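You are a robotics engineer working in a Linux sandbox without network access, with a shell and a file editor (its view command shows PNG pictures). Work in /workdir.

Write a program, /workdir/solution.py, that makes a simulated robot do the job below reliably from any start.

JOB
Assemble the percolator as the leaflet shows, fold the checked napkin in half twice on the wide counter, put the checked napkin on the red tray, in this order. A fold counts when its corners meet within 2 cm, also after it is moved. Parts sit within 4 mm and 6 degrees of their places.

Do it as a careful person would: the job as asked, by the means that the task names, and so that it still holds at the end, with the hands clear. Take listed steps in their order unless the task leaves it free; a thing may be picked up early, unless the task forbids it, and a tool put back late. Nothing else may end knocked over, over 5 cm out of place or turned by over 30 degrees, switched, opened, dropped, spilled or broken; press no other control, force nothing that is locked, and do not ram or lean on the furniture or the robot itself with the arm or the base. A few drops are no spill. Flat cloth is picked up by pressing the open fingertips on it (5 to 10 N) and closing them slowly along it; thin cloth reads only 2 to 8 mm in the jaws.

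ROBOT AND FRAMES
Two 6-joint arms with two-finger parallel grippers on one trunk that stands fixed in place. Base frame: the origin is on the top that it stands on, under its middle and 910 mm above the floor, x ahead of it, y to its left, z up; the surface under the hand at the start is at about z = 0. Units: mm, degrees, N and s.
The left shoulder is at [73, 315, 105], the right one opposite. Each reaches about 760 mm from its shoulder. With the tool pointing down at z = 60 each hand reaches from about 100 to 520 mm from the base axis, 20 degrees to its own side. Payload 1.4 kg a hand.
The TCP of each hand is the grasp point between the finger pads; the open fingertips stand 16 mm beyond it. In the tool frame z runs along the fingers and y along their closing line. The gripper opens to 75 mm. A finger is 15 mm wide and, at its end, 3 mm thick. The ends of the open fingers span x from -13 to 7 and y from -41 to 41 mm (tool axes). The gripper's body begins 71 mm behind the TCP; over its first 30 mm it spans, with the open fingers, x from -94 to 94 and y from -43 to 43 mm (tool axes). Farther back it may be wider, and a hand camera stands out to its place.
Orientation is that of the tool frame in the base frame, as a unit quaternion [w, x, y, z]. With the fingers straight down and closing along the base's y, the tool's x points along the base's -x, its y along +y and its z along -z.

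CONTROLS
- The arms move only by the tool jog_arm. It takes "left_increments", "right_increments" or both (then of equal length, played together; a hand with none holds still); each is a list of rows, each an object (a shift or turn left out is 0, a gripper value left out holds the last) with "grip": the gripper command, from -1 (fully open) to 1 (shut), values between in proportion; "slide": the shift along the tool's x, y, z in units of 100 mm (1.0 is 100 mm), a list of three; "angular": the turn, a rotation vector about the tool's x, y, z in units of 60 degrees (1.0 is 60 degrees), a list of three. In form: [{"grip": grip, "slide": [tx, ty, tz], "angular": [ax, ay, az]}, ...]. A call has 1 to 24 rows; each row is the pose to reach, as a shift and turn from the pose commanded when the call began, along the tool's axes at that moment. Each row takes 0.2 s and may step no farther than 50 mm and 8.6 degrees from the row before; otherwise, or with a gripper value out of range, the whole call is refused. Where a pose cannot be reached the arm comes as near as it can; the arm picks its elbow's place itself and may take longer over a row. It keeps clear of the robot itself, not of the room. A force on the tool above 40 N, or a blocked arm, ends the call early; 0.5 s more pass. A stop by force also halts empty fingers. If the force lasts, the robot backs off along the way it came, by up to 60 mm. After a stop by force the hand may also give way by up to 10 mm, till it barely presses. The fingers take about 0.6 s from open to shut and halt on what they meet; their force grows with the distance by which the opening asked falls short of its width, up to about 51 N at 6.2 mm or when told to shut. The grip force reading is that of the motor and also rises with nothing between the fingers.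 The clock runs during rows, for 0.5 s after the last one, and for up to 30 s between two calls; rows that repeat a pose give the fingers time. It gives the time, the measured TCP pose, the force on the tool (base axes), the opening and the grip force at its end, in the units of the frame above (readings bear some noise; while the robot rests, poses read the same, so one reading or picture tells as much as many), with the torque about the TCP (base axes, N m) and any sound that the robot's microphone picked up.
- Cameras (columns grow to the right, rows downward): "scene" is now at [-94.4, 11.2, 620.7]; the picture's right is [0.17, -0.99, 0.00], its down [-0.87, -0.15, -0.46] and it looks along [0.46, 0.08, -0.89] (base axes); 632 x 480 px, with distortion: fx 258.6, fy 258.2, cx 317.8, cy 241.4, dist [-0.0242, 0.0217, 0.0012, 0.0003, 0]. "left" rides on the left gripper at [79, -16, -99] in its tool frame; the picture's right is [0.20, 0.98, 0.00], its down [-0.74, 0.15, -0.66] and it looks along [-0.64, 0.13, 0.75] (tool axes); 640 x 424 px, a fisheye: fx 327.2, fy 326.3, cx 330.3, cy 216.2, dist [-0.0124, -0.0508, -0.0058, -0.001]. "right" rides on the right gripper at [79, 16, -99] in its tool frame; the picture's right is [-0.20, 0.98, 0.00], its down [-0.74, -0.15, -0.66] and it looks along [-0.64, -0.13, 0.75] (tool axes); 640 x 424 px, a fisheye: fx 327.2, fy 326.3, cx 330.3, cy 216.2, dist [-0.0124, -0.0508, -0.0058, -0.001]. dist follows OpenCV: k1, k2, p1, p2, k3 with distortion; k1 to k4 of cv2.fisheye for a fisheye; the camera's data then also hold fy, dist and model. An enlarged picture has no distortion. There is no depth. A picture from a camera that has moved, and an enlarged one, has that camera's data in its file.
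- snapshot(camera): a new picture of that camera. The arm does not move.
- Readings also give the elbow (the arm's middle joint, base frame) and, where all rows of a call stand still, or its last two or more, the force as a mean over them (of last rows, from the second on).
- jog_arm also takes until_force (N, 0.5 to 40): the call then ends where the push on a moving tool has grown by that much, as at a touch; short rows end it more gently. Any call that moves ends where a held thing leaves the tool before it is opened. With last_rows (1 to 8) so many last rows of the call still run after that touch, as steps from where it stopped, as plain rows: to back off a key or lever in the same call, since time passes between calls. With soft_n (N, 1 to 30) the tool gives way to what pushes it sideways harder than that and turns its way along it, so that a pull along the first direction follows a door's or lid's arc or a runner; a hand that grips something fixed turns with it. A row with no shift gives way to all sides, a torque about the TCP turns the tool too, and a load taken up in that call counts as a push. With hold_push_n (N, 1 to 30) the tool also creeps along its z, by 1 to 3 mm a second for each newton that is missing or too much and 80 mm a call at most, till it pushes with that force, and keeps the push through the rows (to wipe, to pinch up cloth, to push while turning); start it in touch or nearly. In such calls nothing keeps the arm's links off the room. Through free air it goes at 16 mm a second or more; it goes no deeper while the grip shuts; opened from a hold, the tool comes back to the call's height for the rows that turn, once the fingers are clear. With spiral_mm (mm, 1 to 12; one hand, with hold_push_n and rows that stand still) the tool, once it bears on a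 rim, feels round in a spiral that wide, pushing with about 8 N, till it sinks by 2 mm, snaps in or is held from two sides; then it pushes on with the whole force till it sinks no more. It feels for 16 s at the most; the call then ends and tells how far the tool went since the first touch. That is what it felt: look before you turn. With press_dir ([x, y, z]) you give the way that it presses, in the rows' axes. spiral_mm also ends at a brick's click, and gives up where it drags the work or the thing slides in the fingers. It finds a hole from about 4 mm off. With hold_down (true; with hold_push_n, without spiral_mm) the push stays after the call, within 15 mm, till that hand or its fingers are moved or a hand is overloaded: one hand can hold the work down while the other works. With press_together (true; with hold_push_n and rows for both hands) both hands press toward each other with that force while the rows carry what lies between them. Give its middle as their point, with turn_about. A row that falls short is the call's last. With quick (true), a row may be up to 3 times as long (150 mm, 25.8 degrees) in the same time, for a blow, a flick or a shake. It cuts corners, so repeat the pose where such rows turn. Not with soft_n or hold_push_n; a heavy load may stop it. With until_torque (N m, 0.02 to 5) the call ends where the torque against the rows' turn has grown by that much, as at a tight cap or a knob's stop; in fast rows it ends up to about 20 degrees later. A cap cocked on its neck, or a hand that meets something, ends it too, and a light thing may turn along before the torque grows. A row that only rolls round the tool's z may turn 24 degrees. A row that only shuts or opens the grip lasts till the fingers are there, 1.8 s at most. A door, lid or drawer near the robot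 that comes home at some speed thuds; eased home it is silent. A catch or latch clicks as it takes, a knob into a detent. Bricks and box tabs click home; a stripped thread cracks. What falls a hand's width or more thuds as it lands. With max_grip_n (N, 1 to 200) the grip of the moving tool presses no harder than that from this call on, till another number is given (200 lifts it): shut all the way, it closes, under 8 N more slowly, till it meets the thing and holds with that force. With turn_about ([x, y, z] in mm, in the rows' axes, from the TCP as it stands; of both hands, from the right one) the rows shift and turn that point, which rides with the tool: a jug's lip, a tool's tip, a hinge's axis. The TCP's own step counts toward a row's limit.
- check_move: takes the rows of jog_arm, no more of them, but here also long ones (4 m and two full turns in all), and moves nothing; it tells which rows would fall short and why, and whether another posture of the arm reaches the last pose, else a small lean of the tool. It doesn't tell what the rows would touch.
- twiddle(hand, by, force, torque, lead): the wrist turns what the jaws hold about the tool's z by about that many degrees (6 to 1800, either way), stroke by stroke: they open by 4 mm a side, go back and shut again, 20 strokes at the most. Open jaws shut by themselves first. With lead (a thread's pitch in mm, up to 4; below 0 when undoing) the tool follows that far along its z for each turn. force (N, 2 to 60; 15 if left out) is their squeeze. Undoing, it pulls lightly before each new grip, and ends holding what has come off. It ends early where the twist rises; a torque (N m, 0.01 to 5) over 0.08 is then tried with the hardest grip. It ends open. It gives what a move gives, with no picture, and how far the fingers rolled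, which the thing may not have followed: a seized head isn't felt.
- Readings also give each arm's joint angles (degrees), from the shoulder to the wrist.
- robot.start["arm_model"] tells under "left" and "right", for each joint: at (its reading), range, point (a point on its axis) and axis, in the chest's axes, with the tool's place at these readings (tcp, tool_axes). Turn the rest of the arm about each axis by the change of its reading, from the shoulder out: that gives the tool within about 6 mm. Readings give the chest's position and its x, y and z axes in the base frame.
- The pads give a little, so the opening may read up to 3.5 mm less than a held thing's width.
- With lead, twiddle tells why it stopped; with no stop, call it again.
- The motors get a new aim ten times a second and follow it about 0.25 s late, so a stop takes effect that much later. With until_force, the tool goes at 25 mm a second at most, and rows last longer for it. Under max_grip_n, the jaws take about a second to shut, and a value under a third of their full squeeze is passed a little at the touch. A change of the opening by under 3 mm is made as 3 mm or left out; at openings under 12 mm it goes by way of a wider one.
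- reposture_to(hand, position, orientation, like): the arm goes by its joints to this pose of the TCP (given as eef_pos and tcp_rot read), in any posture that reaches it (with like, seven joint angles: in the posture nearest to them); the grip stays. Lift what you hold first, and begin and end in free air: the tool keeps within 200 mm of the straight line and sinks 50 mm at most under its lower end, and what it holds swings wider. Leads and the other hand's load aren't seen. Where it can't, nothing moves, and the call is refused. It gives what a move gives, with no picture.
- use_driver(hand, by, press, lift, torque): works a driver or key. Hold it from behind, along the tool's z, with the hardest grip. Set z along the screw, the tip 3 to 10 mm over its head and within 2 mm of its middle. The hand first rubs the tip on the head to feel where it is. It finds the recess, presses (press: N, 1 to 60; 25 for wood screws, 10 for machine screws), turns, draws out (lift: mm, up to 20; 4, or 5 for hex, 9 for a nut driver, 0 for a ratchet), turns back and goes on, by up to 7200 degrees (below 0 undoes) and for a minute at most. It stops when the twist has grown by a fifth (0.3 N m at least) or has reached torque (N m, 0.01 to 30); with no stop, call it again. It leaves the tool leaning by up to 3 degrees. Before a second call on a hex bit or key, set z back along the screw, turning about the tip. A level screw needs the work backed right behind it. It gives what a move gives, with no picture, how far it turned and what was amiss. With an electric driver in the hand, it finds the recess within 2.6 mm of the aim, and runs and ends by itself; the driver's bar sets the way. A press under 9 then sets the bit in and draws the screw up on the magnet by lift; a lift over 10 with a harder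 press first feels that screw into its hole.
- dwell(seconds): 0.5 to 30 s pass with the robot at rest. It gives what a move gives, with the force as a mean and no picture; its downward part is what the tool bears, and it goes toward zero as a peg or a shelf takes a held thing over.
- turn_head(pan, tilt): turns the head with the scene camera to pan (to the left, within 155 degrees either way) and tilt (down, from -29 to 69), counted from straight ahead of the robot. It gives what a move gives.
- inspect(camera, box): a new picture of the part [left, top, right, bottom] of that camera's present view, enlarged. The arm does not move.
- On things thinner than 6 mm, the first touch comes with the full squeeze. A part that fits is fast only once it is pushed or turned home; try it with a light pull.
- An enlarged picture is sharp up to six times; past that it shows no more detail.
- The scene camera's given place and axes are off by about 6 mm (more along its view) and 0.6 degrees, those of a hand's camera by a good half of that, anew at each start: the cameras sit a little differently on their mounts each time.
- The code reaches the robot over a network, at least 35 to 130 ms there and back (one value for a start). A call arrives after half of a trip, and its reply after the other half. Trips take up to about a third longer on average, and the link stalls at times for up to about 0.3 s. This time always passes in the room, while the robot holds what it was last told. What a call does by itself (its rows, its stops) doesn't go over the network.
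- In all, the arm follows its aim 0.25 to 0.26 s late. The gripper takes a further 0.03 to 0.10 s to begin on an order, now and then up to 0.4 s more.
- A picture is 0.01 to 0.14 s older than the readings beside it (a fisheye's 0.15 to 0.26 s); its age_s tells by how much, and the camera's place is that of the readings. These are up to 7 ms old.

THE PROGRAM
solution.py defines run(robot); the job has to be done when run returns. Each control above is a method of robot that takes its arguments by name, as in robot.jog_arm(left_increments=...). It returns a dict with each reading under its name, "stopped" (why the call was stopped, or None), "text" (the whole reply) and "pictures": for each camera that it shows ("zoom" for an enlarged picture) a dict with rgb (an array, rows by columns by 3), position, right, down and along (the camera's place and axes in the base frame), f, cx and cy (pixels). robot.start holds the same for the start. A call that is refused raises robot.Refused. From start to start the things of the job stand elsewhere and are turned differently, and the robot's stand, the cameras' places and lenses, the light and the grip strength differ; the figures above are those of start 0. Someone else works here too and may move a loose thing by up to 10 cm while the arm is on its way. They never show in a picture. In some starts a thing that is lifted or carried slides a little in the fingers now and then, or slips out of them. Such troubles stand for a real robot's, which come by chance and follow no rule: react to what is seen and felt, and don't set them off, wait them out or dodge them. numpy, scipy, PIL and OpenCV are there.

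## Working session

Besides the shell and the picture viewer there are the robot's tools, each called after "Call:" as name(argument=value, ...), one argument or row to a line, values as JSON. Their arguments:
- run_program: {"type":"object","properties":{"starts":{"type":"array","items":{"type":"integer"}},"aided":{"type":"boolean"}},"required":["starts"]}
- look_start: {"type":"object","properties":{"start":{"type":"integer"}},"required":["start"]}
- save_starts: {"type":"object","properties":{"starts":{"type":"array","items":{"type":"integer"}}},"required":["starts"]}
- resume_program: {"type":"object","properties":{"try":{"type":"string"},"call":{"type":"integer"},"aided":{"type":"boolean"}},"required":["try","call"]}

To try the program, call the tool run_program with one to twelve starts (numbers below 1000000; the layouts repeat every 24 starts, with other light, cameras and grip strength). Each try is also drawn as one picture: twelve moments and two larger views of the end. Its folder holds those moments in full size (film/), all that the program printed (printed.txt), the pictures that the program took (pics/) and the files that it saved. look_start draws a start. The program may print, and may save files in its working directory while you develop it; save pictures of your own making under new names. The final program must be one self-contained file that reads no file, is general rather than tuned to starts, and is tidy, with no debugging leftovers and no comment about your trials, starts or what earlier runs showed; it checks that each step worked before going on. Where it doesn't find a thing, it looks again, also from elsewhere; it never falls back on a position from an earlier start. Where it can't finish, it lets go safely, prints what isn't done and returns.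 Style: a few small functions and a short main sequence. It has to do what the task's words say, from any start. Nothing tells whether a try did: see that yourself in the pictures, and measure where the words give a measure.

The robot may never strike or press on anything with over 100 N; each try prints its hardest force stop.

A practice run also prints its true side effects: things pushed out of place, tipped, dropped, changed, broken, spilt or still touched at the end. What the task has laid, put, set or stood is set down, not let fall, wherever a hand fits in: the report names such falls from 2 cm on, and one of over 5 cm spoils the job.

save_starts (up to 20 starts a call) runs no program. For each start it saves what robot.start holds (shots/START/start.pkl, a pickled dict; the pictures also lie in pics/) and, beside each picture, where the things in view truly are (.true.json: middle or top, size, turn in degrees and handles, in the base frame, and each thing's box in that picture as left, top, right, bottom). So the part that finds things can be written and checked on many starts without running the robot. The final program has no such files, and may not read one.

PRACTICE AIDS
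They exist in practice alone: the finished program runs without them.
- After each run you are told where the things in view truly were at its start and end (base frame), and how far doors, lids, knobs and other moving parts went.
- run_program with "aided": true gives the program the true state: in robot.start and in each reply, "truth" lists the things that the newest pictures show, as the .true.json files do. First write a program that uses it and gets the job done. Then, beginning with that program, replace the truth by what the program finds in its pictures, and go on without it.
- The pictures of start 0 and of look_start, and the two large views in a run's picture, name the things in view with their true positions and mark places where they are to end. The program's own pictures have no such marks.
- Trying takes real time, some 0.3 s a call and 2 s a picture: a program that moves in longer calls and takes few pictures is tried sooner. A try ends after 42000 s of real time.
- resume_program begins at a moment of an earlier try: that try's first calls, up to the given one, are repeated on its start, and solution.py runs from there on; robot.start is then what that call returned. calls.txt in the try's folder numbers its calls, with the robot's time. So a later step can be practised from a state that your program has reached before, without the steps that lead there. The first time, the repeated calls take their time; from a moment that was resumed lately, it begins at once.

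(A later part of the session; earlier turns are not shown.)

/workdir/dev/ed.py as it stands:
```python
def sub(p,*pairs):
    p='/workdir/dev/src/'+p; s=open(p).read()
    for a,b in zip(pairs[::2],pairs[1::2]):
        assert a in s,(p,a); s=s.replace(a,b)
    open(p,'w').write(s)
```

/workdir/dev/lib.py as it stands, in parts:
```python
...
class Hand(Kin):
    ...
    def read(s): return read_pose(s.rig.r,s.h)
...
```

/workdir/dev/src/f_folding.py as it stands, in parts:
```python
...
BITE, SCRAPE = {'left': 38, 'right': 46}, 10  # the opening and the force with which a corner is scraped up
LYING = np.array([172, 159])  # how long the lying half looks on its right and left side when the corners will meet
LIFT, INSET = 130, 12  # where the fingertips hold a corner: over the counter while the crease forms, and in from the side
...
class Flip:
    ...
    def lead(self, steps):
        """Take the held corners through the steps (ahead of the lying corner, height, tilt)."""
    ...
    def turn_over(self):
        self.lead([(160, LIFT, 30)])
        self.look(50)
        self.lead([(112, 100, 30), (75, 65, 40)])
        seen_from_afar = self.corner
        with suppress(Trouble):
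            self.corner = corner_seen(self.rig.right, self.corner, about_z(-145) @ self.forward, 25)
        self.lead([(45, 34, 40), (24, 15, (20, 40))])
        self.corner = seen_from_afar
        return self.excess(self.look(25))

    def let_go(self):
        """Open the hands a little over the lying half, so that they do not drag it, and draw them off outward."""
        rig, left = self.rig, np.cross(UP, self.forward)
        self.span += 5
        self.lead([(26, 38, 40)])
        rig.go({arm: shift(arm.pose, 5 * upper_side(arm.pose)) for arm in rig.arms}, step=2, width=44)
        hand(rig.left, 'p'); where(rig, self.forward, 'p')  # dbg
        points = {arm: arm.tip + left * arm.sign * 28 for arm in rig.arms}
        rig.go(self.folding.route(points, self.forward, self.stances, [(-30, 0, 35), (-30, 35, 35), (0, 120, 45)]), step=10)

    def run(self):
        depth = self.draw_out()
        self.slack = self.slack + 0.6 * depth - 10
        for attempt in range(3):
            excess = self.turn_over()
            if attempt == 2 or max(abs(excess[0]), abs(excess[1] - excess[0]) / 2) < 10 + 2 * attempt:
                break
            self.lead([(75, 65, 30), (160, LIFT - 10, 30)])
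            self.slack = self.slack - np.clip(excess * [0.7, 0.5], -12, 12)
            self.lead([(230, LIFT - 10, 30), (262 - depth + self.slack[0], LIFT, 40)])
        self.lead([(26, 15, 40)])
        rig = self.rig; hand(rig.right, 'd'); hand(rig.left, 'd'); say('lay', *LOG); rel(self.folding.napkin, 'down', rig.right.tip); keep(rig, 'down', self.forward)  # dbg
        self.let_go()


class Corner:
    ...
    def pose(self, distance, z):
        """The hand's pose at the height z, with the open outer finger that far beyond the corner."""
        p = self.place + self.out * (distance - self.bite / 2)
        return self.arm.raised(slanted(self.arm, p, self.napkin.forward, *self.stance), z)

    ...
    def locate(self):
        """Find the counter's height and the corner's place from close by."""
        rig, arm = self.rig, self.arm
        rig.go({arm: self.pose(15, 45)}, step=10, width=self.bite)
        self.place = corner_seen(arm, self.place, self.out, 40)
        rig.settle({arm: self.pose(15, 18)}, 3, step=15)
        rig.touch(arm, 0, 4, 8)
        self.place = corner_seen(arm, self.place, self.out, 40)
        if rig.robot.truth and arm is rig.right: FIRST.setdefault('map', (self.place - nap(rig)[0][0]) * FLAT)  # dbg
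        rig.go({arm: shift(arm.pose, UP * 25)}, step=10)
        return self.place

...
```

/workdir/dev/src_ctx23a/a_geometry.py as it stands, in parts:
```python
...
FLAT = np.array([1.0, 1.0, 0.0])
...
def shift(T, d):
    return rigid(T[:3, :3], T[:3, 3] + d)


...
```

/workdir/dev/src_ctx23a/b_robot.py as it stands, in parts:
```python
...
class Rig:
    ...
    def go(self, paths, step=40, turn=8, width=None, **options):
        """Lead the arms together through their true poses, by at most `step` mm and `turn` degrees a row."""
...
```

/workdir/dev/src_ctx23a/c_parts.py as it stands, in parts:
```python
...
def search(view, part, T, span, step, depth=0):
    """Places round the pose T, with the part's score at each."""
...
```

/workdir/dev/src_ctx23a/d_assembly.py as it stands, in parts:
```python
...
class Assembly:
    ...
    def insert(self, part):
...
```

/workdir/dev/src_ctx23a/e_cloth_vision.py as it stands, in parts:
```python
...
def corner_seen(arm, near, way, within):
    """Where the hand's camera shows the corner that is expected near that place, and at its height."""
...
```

```bash
cd /workdir; python3 - <<'E'
import glob,re,collections
R=collections.defaultdict(list)
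for d in glob.glob('/workdir/runs/*_start*'):
    try: L=open(d+'/out.txt').read().split('\n')
    except: continue
    n=int(d.split('/')[-1].split('_')[0])
    if n>99: continue
    for l in L:
        m=re.search(r'gaps([ \d]*)',l)
        if m and len(m[1].split())==6:
            R[n].append((max(map(int,m[1].split())), 'S' if any(x.startswith('scrape') for x in L) else 'T')); break
print('; '.join(f"{n}{v[0][1]} "+' '.join(str(g) for g,_ in sorted(v)) for n,v in sorted(R.items())))
E
for d in runs/77_* runs/83_*; do grep -E "^(pinch|tent|hung|laid|look)" $d/out.txt | tail -5 | cut -c1-130 | sed 's/^look.*gaps/gaps/' | tr '\n' ';'; echo; done | head -12
```

```text
55T 18 151 187; 56T 26; 57T 91; 58T 35 71 71; 60T 185; 61T 85; 62T 182; 64T 47; 65T 52; 67T 45; 69T 167; 70T 39 159; 75T 126; 76T 110; 77T 37 54 63 71; 78T 131; 83T 29 46 48 72; 84T 57; 85T 109; 86T 58; 87T 120 166; 88T 55; 94T 72; 95T 20; 97T 19; 98S 17

grep: runs/77_*/out.txt: No such file or directory
grep: runs/83_*/out.txt: No such file or directory
```

```bash
cd /workdir && grep -n "0.6 \* depth\|^LYING" runs/161_start170/solution.py dev/src_ctx22a/f_folding.py 2>/dev/null | cut -c1-150; for s in 193 196 197 200 203; do grep -h -E "^(span|lay|p \[)" runs/164_start$s/out.txt | tr '\n' ';'; echo; done; python3 tags.py "L:0 R:0 L:2 R:-1 d:0 z" 300 runs/164_start203 runs/164_start197 runs/164_start196 runs/164_start200
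```

```text
runs/161_start170/solution.py:1056:LYING = np.array([177, 164])  # how long the lying half looks on its right and left side when the corners will meet
runs/161_start170/solution.py:1436:        self.slack = self.slack + 0.6 * depth - 3
dev/src_ctx22a/f_folding.py:10:LYING = np.array([177, 164])  # how long the lying half looks on its right and left side when the corners will meet
dev/src_ctx22a/f_folding.py:366:        self.slack, self.span = self.slack + 0.6 * depth - 3, self.span - 0.7 * max(depth, 0)
span 84+0.4 139 143 147;lay 260:245/126 240:25=5,1;p [1,11,8] [0,8,9] [-7,-5] N [0,0];
span 107+0.3 126 128+0.5 130+1.0;lay 269:235/124 267:27=9,3;p [5,9,6] [5,22,9] [-4,-1] N [0,0];
span 68+0.3 92+0.5 93+0.5 95+1.2;lay 288:216/128 267:182/127 262:34=5,-2;p [-19,6,36] [-29,4,34] [-3,6] N [0,0];
span 98 101 104+0.6 105+1.1;lay 269:247/126 265:24=5,-0;p [-6,0,4] [5,-4,1] [-7,-2] N [0,0];
span 103 105 107+0.7 109+1.9;lay 278:232/126 258:34=11,7 247:36=8,9;p [6,16,2] [21,22,13] [-19,-6] N [0,0];
```

View /workdir/pics/m.png

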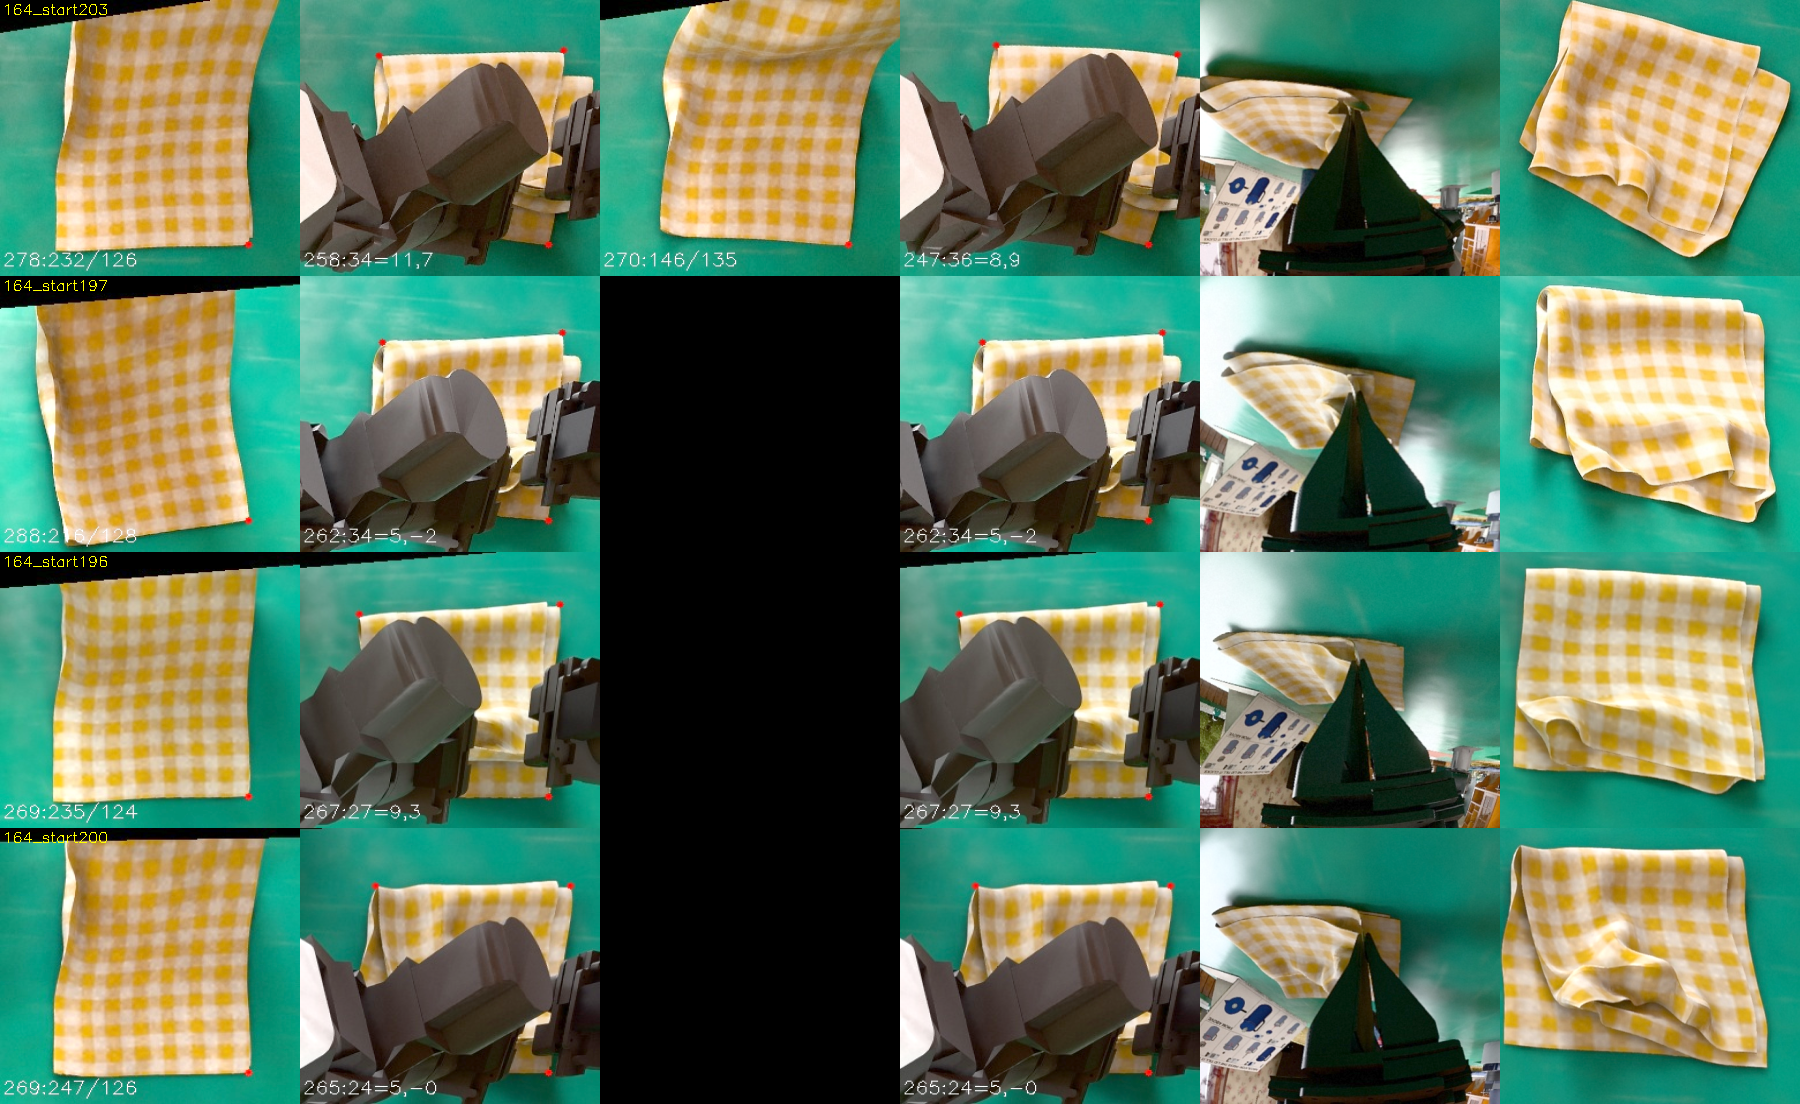

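```bash
cd /workdir
for s in 202 201 197; do grep -B3 "not where" runs/164_start$s/out.txt | cut -c1-100 | tail -8; echo; done; ls runs/164_start202/pics | tail -4; tail -3 runs/164_start202/calls.txt | cut -c1-100; grep -n -B2 -A0 "not where" runs/164_start197/out.txt | head -5;  python3 - <<'E'
import cv2,numpy as np,glob
ims=[]
for d in ['164_start202','164_start201']:
    f=sorted(glob.glob(f'/workdir/runs/{d}/pics/*.png')+glob.glob(f'/workdir/runs/{d}/pics/*.jpg'))[-3:]
    ims.append(np.hstack([cv2.resize(cv2.imread(x),(480,320)) for x in f]))
cv2.imwrite('/workdir/pics/m.png',np.vstack(ims))
E
```

```text
slid [-71. -20. 29.] 15
look [ 294. -140.] -3 [336. 167.] gaps 34 11 [[-11,2],[-30,-16]] z 30 # 301
arr 294 -140 -3 20 > 295 -130 0 22
TROUBLE fold the napkin is not where it was seen
look [ 294. -140.] -3 [337. 167.] gaps 34 11 [[-11,2],[-30,-16]] z 30 # 309
arr 294 -140 -3 21 > 295 -130 0 22
TROUBLE fold the napkin is not where it was seen
FAILED the napkin is not where it was seen

scrape l [3,5,(-17,0),(-12,3)] 0.00 -14
TROUBLE fold the napkin is not where it was seen
--
touch right 2.69
scrape r [4,-1,(-16,8),(-22,22)] 1.80 41 [[11,-3,14],[-5,28,60]]
cal l [10. 2. 6. -1. 1. 0.] 0.11 0.99
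TROUBLE fold the napkin is not where it was seen
FAILED the napkin is not where it was seen

scrape r [6,2,(-26,4),(-26,15)] 1.70 4 [[3,-58,56],[5,-3,16]]
touch right 0.20
scrape r [7,2,(-22,4),(-25,13)] 2.20 39 [[-11,-3,5],[3,-3,-4]]
TROUBLE fold the napkin is not where it was seen

353_right.json
353_right.png
355_right.json
355_right.png
314 396.7 s snapshot
315 399.5 s jog_arm
316 399.6 s snapshot
23-touch right 0.20
24-scrape r [7,2,(-22,4),(-25,13)] 2.20 39 [[-11,-3,5],[3,-3,-4]]
25:TROUBLE fold the napkin is not where it was seen
```

View /workdir/pics/m.png

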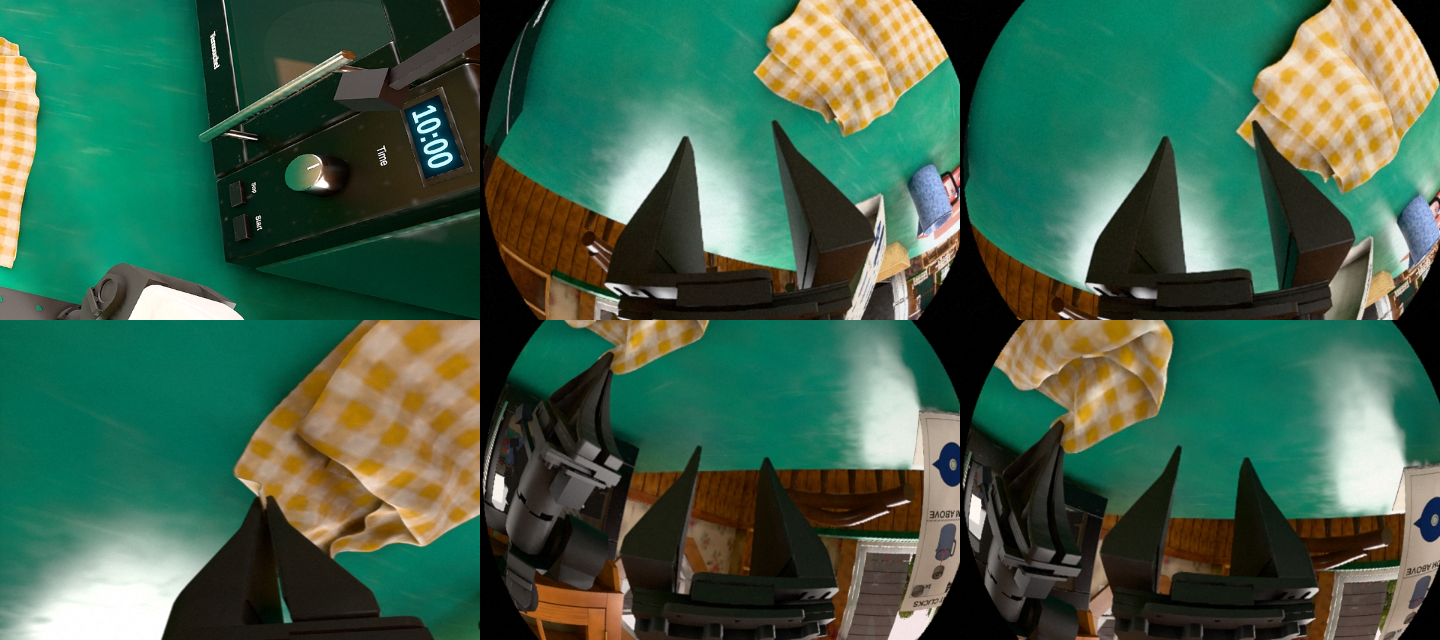

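```bash
cd /workdir && python3 - <<'E'
import sys; sys.path.insert(0,'dev')
from ed import sub
sub('f_folding.py','''        rig.go({arm: self.pose(15, 45)}, step=10, width=self.bite)
        self.place = corner_seen(arm, self.place, self.out, 40)
''','''        above = self.pose(15, 45)
        rig.go({arm: shift(above, -15 * above[:3, 0] * FLAT)}, step=10, width=self.bite)
        self.place = corner_seen(arm, self.place, self.out, 50)
''','[172, 159]','[177, 164]','0.6 * depth - 10','0.6 * depth - 6',
'self.lead([(45, 34, 40), (24, 15, (20, 40))])','self.lead([(52, 36, 40), (38, 15, (20, 40))])',
'''        self.lead([(26, 15, 40)])
''','''        self.span += 5
        self.lead([(36, 38, 40)])
''','''        self.span += 5
        self.lead([(26, 38, 40)])
''','')
E
cat dev/src/d_assembly.py; cut -c1-150 runs/157_start165/asm.txt | head -40
```

```text
# ---------------------------------------------------------------- the percolator

CARRY = 127  # height of a carried part's foot
TRIALS = [(0, 0), (-2, 0), (2, 0), (-4, 0), (4, 0), (0, 2), (0, -2), (-6, 0), (6, 0)]  # offsets for feeling the way in


class Assembly:
    """Puts the parts into the pot with the left hand, steered by its camera."""

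    def __init__(self, rig):
        self.rig, self.arm, self.todo = rig, rig.left, list(PARTS)
        self.pot, self.stem_offset, self.missed = None, np.zeros(3), []
        self.hold = self.way_up = None  # the held part's pose in the tool frame, and the poses by which it was lifted

    def sight(self, view, part, p, span, sized=True):
        """The place of a standing part; if it is sized, the size at which it shows corrects the hand's height."""
        if part is SPRING and span < 5:
            place = locate(view, part, p, 12, 0.4)
        else:
            place = locate(view, part, p, span, 1.5, sized * (10 if span > 20 else 3))
        say(' sight', part.name, None if place is None else place - p, SCORE[0])  # dbg
        if place is None:
            return None
        before = self.arm.pose
        if sized and part is not SPRING:
            self.arm.learn_height(place, p[2], 1)
        change = self.arm.pose @ inv(before)
        view.pose = change @ view.pose
        return at_height(apply(change, place), p[2])

    def grasp_poses(self, part, p, yaw, lean):
        """Hovering, just above the part, gripping it, and lifted."""
        back = towards(yaw) * (25 if part is STEM else 10)
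        points = p + UP * (part.height + 30) - back, p + UP * (part.height + 5), p + UP * max(part.grip, 5)
        return [tips_at(point, yaw, lean) for point in (*points, at_height(p, CARRY + part.grip))]

    def choose_grasp(self, part, p):
        """The yaw and lean that leave the hand most room, and with which it also reaches over the pot."""
        arm, over, options = self.arm, at_height(self.pot, CARRY + part.grip + 8), []
        least = next((a for a in range(18, 45) if arm.solve(tips_at(over, arm.bearing(over), a))[1] > 4), 45)
        for lean in (least, least + 6, least + 12):
            for roll in range(-120, 121, 15):
                poses = self.grasp_poses(part, p, arm.bearing(p) + roll, lean)
                room = min(arm.clearance(T, [(self.pot, 48, 118)])[0] for T in poses)
                options.append((min(room, 12) - 0.03 * abs(roll) - (lean - least), arm.bearing(p) + roll, lean))
            if max(options)[0] > 0:
                break
        say(part.name, 'grasp', np.array(max(options)), arm.bearing(p))  # dbg
        if max(options)[0] < -25:
            raise Trouble(f'there is no room to grip the {part.name}')
        return max(options)[1:]

    def pick(self, part):
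        rig, arm = self.rig, self.arm
        rig.park()
        if self.pot is None:
            self.pot = find_pot(rig)[0]
        view = rig.scene((110, 620), (90, 640), (0, 20))
        ruled_out = [p for p in self.missed if sum(norm(p - q) < 8 for q in self.missed) > 1]
        p = survey(view, find_tray(view), self.todo, ruled_out)[part]
        say(part.name, p, truth(rig, part.name))  # dbg
        self.missed.append(p)
        yaw, lean = self.choose_grasp(part, p)
        rig.go({arm: arm.swing(shift(self.grasp_poses(part, p, yaw, lean)[0], UP * 40))}, width=part.opening)
        for stage, span in enumerate((30, 6, 4)):
            rig.go({arm: self.grasp_poses(part, p, yaw, lean)[stage]}, step=25)
            if stage == 2 and part is SPRING:
                rig.touch(arm, p[2])
            p = self.sight(arm.look(envelope(part, p, span + 4)), part, p, span)
            if p is None:
                raise Trouble(f'the {part.name} is not where it was seen')
        _, _, grasp, lifted = self.grasp_poses(part, p, yaw, lean)
        if norm((arm.tip - p)[:2]) > 1.5:
            rig.settle({arm: grasp}, 1.2)
        hold = inv(arm.pose) @ rigid(about_z(yaw), p)
        hold[1, 3] = 0
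        rig.jaws(arm, 0, 0)
        say(' tip err', arm.tip - p - UP * part.grip, 'width', arm.width)  # dbg
        if not 3 < arm.width < 28:
            raise Trouble(f'the {part.name} was not gripped')
        self.hold, self.way_up, self.missed = hold, [arm.pose, *line(arm.pose, lifted, 40)], []
        rig.go({arm: self.way_up[1:]}, step=25)

    def put_back(self):
        """Set a part that is still held down where it was taken from."""
        if self.hold is not None and self.arm.width > 3:
            self.rig.rise(self.arm, apply(self.way_up[-1], TIP)[2])
            self.rig.go({self.arm: self.arm.swing(self.way_up[-1]) + self.way_up[::-1]}, step=15)

    @property
    def foot(self):
        return (self.arm.pose @ self.hold)[:3, 3]

    def held_at(self, p):
        """The hand's pose that stands the held part upright at p."""
        return rigid(about_z(self.arm.bearing(self.pot)), p) @ inv(self.hold)

    def watch(self, part, span, trust):
        """Take a picture of the held part over the pot and update the places of both."""
        arm = self.arm
        view = arm.look(np.vstack([envelope(POT, self.pot, span + 3), envelope(part, self.foot, 6)]))
        if part is not SPRING:
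            before, tilt = arm.pose @ self.hold, 0.03 if part in (STEM, STRAINER) else 0
            (near, score), (slid, slid_score) = refine(view, part, before, 4, tilt), best_fit(view, part, before, 12, 1.5, 10, tilt)
            say('  held', gap(before, near) * [1, 1, 1, 57, 57, 57], score, slid_score); dump(view, part, near, score)  # dbg
            if slid_score > max(score + 0.15, FOUND):
                say('  SLID', gap(before, slid) * [1, 1, 1, 57, 57, 57]); dump(view, part, slid, slid_score)  # dbg
                self.hold = inv(arm.pose) @ slid
            elif score > FOUND:
                self.hold = inv(arm.pose) @ nudge(before, gap(before, near) * trust)
        view.hide(apply(arm.pose @ self.hold, envelope(part, np.zeros(3), 1.5, part.body)))
        pot = self.sight(view, POT, self.pot, span, part is not LID or span > 20)
        if pot is None:
            self.pot = None
            raise Trouble('the pot is not where it was seen')
        self.pot = pot

    def align(self, part, offset):
        """Bring the held part just over its way in."""
        low = part.entry + (14 if part is LID else 4)
        for look, z in enumerate((low + 7, low, low, low)):
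            self.rig.go({self.arm: self.held_at(at_height(self.pot + offset, z))}, step=25)
            self.watch(part, 5, 1 / (look + 2))
            say('  err', self.foot - self.pot - offset, 'true', truth(self.rig, part.name, 'percolator'))  # dbg
            if z == low and norm((self.foot - self.pot - offset)[:2]) < 0.8:
                break

    def feel_rim(self):
        """Rest the held lid across the pot's rim, to learn its height."""
        rig, arm = self.rig, self.arm
        aside = at_height(self.pot + 15 * towards(arm.bearing(self.pot)), LID.entry + 14)
        rig.go({arm: self.held_at(aside)}, step=25)
        rig.push(arm, 3, 10)
        say('  rim', self.foot - self.pot)  # dbg
        arm.learn_height(self.foot, LID.entry, 0.3)
        rig.go({arm: self.held_at(aside + UP * 6)}, step=10)
        self.watch(LID, 12, 0.5)

    def threaded(self):
        """Whether the stem's tip stands out of the held spring."""
        self.rig.go({self.arm: self.held_at(at_height(self.foot, 84))}, step=10)
        view = self.arm.look(envelope(STEM_TIP, at_height(self.foot, 92), 22, 20))
        tip = locate(view, STEM_TIP, self.foot * FLAT, 15, 0.5)
        say('  threaded', None if tip is None else tip - self.foot, SCORE[0])  # dbg
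        return tip is not None and norm((tip - self.foot)[:2]) < 7

    def insert(self, part):
        rig, arm = self.rig, self.arm
        if self.pot is None:
            rig.park()
            self.pot = find_pot(rig)[0]
        rig.go({arm: arm.swing(self.held_at(at_height(self.pot, CARRY + 8)))}, step=25)
        self.watch(part, 30, 1)
        if part is LID:
            self.feel_rim()
        for trial in TRIALS:
            offset = self.stem_offset * (part is not LID) + about_z(arm.bearing(self.pot)) @ np.r_[trial, 0]
            self.align(part, offset)
            rig.clicked = False
            rig.push(arm, 3, 8 if part is LID else 5)
            say('  entry', trial, self.foot - self.pot)  # dbg
            if self.seat(part, offset):
                return
            rig.go({arm: line(arm.pose, self.held_at(at_height(self.foot, part.entry + 10)), 10)}, step=10)
        raise Trouble(f'the {part.name} does not go in')

    def seat(self, part, offset):
        """Take the held part from its way in down to its seat; False if it is stuck or beside its way."""
        rig, arm = self.rig, self.arm
        if part is LID:
            for force in (12, 20, 28, 30):
                if not rig.clicked and self.foot[2] < part.entry - 2.5:
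                    with suppress(Trouble):
                        rig.push(arm, force, 4)
                    say('  lid', force, self.foot - self.pot, rig.clicked)  # dbg
            with suppress(Trouble):
                rig.push(arm, 3, 3)
            return rig.clicked
        if self.foot[2] > part.entry - 4.5 or (part is SPRING and not self.threaded()):
            return False
        if part is not DISC:
            goal = self.held_at(at_height(self.pot + offset, part.seat + 1))
            rig.go({arm: line(arm.pose, goal, 10)}, step=10)
        if part is not SPRING:
            rig.push(arm, 3, 6)
        say('  seat', self.foot - self.pot)  # dbg
        return self.foot[2] < part.seat + (12 if part is SPRING else 5)

    def release(self, part):
        rig, arm = self.rig, self.arm
        rig.jaws(arm, *[min(arm.width + 11, 75)] * 2)
        self.hold = None
        rig.go({arm: line(arm.pose, shift(arm.pose, UP * ((170 if part is LID else 140) - arm.tip[2])), 20)}, step=25)
        rig.jaws(arm, 70)

    def is_seated(self, part):
        """Look whether the part sits in its place, and where the stem's tip stands."""
        view = self.arm.look(envelope(POT, self.pot, 14))
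        say('  after', truth(self.rig, part.name, 'percolator'))  # dbg
        pot = self.sight(view, POT, self.pot, 8)
        self.pot = self.pot if pot is None else pot
        if part in (STEM, SPRING, STRAINER):
            tip = locate(view, STEM_TIP, self.pot, 4, 0.5)
            say('  tip', None if tip is None else tip - self.pot, SCORE[0], truth(self.rig, 'pump stem', 'percolator'))  # dbg
            if tip is not None:
                self.stem_offset = tip - self.pot
            if part is not STRAINER:
                return tip is not None
        seen = locate(view, part, at_height(self.pot, part.seat), 4, 1, 3)
        say('  seen', None if seen is None else seen - self.pot, SCORE[0])  # dbg
        return seen is not None

    def fit(self, part):
        """Pick the part up, unless it is held already, and put it in its place."""
        rig, arm = self.rig, self.arm
        if arm.width < 3 or self.hold is None:
            self.hold = None
            rig.jaws(arm, part.opening)
            rig.rise(arm, 150)
            self.pick(part)
        else:
            rig.rise(arm, CARRY + part.grip + 8)
        self.insert(part)

    def run(self):
        attempt(warm_up, self.rig, tries=3)
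        QUIET[0] = 1  # dbg
        for part in PARTS:
            attempt(self.fit, part, tries=6)
            attempt(self.release, part, tries=3)
            if not (part is LID or self.is_seated(part) or self.is_seated(part)):  # the lid has clicked
                raise Trouble(f'the {part.name} is not in its place')
            self.todo.remove(part)
        self.rig.rise(self.arm, 200)
        QUIET[0] = 0; self.rig.park(); self.rig.scene((200, 500), (0, 250)); say('ASM', *[truth(self.rig, p.name, 'percolator') for p in PARTS], self.rig.robot.t); keep(self.rig); say('assembled #', self.rig.robot.n)  # dbg


def truth(rig, name, base=None):  # dbg
    def one(n):  # dbg
        t = [t for t in rig.robot.truth if (t['name'] == n if n == 'percolator' else t['name'].endswith(n)) and 'centre' in t]  # dbg
        if not t: return np.full(4, np.nan)  # dbg
        t = t[0]; c = at_height(t['centre'], t['foot_top_z'][0])  # dbg
        return np.r_[c + 9.5 * towards(t['yaw']) * (n == 'percolator'), t['tilt']]  # dbg
    return (one(name) - (one(base) if base else 0)) if rig.robot.truth else ''  # dbg
TRUTH = [[]]  # dbg
class Log:  # dbg
    def __init__(s, robot): s.r, s.start, s.Refused, s.truth, s.n, s.t = robot, robot.start, robot.Refused, robot.start.get('truth', []), 0, 0  # dbg
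    def __getattr__(s, n):  # dbg
        def g(**kw):  # dbg
            r = getattr(s.r, n)(**kw); s.n += 1; s.t = r.get('t', s.t)  # dbg
            if r.get('pictures'): s.truth = TRUTH[0] = r.get('truth', [])  # dbg
            return r  # dbg
        return g  # dbg
pump stem [391. 225. 4.] [387. 220. 4. 0.]
pump stem grasp [ 12. -12.8 20. ] -12.77
sight pump stem [-2.2 28.4 0.9] 0.74
sight pump stem [ 0.3 0.5 -1.8] 0.70
sight pump stem [0.4 0.3 1.1] 0.68
tip err [ 0.9 -0.3 -0.1] width 6.50
held [-0.1 0.3 0.8 -0. 0.3 0. ] 0.70 0.70
sight pot [-4.6 1.3 2.7] 0.73
held [-0.2 -0.1 0. 0.1 -0. 0. ] 0.69 0.69
sight pot [ 0.2 -0.5 0.7] 0.72
err [ -1.2 0.4 122.4] true [ -2.1 0.6 123. 1. ]
held [ 0.5 -0.1 0. 0. 0. 0. ] 0.71 0.71
sight pot [ 1.7 0.5 -1.2] 0.71
err [ -2.4 -0.2 120.9] true [ -3.1 0.6 121. 0. ]
held [ 0.3 -0.4 0. 0. -0.1 -0. ] 0.70 0.70
sight pot [-0.7 0.3 0.9] 0.72
err [ 0.8 -0.8 119.6] true [ -0.1 0.6 120. 1. ]
held [ 0.1 0. 0.4 -0. 0.1 0. ] 0.69 0.69
sight pot [ 0.2 -0.1 -0.4] 0.72
err [ 0.5 -0.4 119.8] true [ -0.1 0.6 120. 1. ]
entry (0, 0) [ -0.1 -0.1 103.6]
seat [ 0.9 -0.8 3.3]
after [-0.1 1.6 4. 0. ]
sight pot [-0.8 -2. -0.8] 0.75
tip [-0.1 2. 0. ] 0.72 [-0.1 1.6 4. 0. ]
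spring [353.5 300.8 4. ] [347. 295. 4. 0.]
spring grasp [12. 0.2 18. ] 0.16
sight spring [-8.5 -2. 0. ] 0.89
sight spring [-1.5 -1.5 0. ] 0.87
touch left -3.59
sight spring [4.3 0.4 0. ] 0.56
tip err [ 3.4 -0.9 1. ] width 12.90
sight pot [-0.6 -0. 3.1] 0.77
sight pot [ 0.6 -1.1 0. ] 0.68
err [ -1.3 -0.4 120.3] true [ -5.1 4.6 121. 1. ]
sight pot [1. 1.1 0.2] 0.65
err [ -1.4 -0.6 109.9] true [ -5.1 4.6 111. 1. ]
sight pot [ 1.1 -0.6 -0.9] 0.63
err [ -1.8 0.8 110.2] true [ -5.1 5.6 110. 1. ]
sight pot [-0.7 0.9 0.9] 0.66
```

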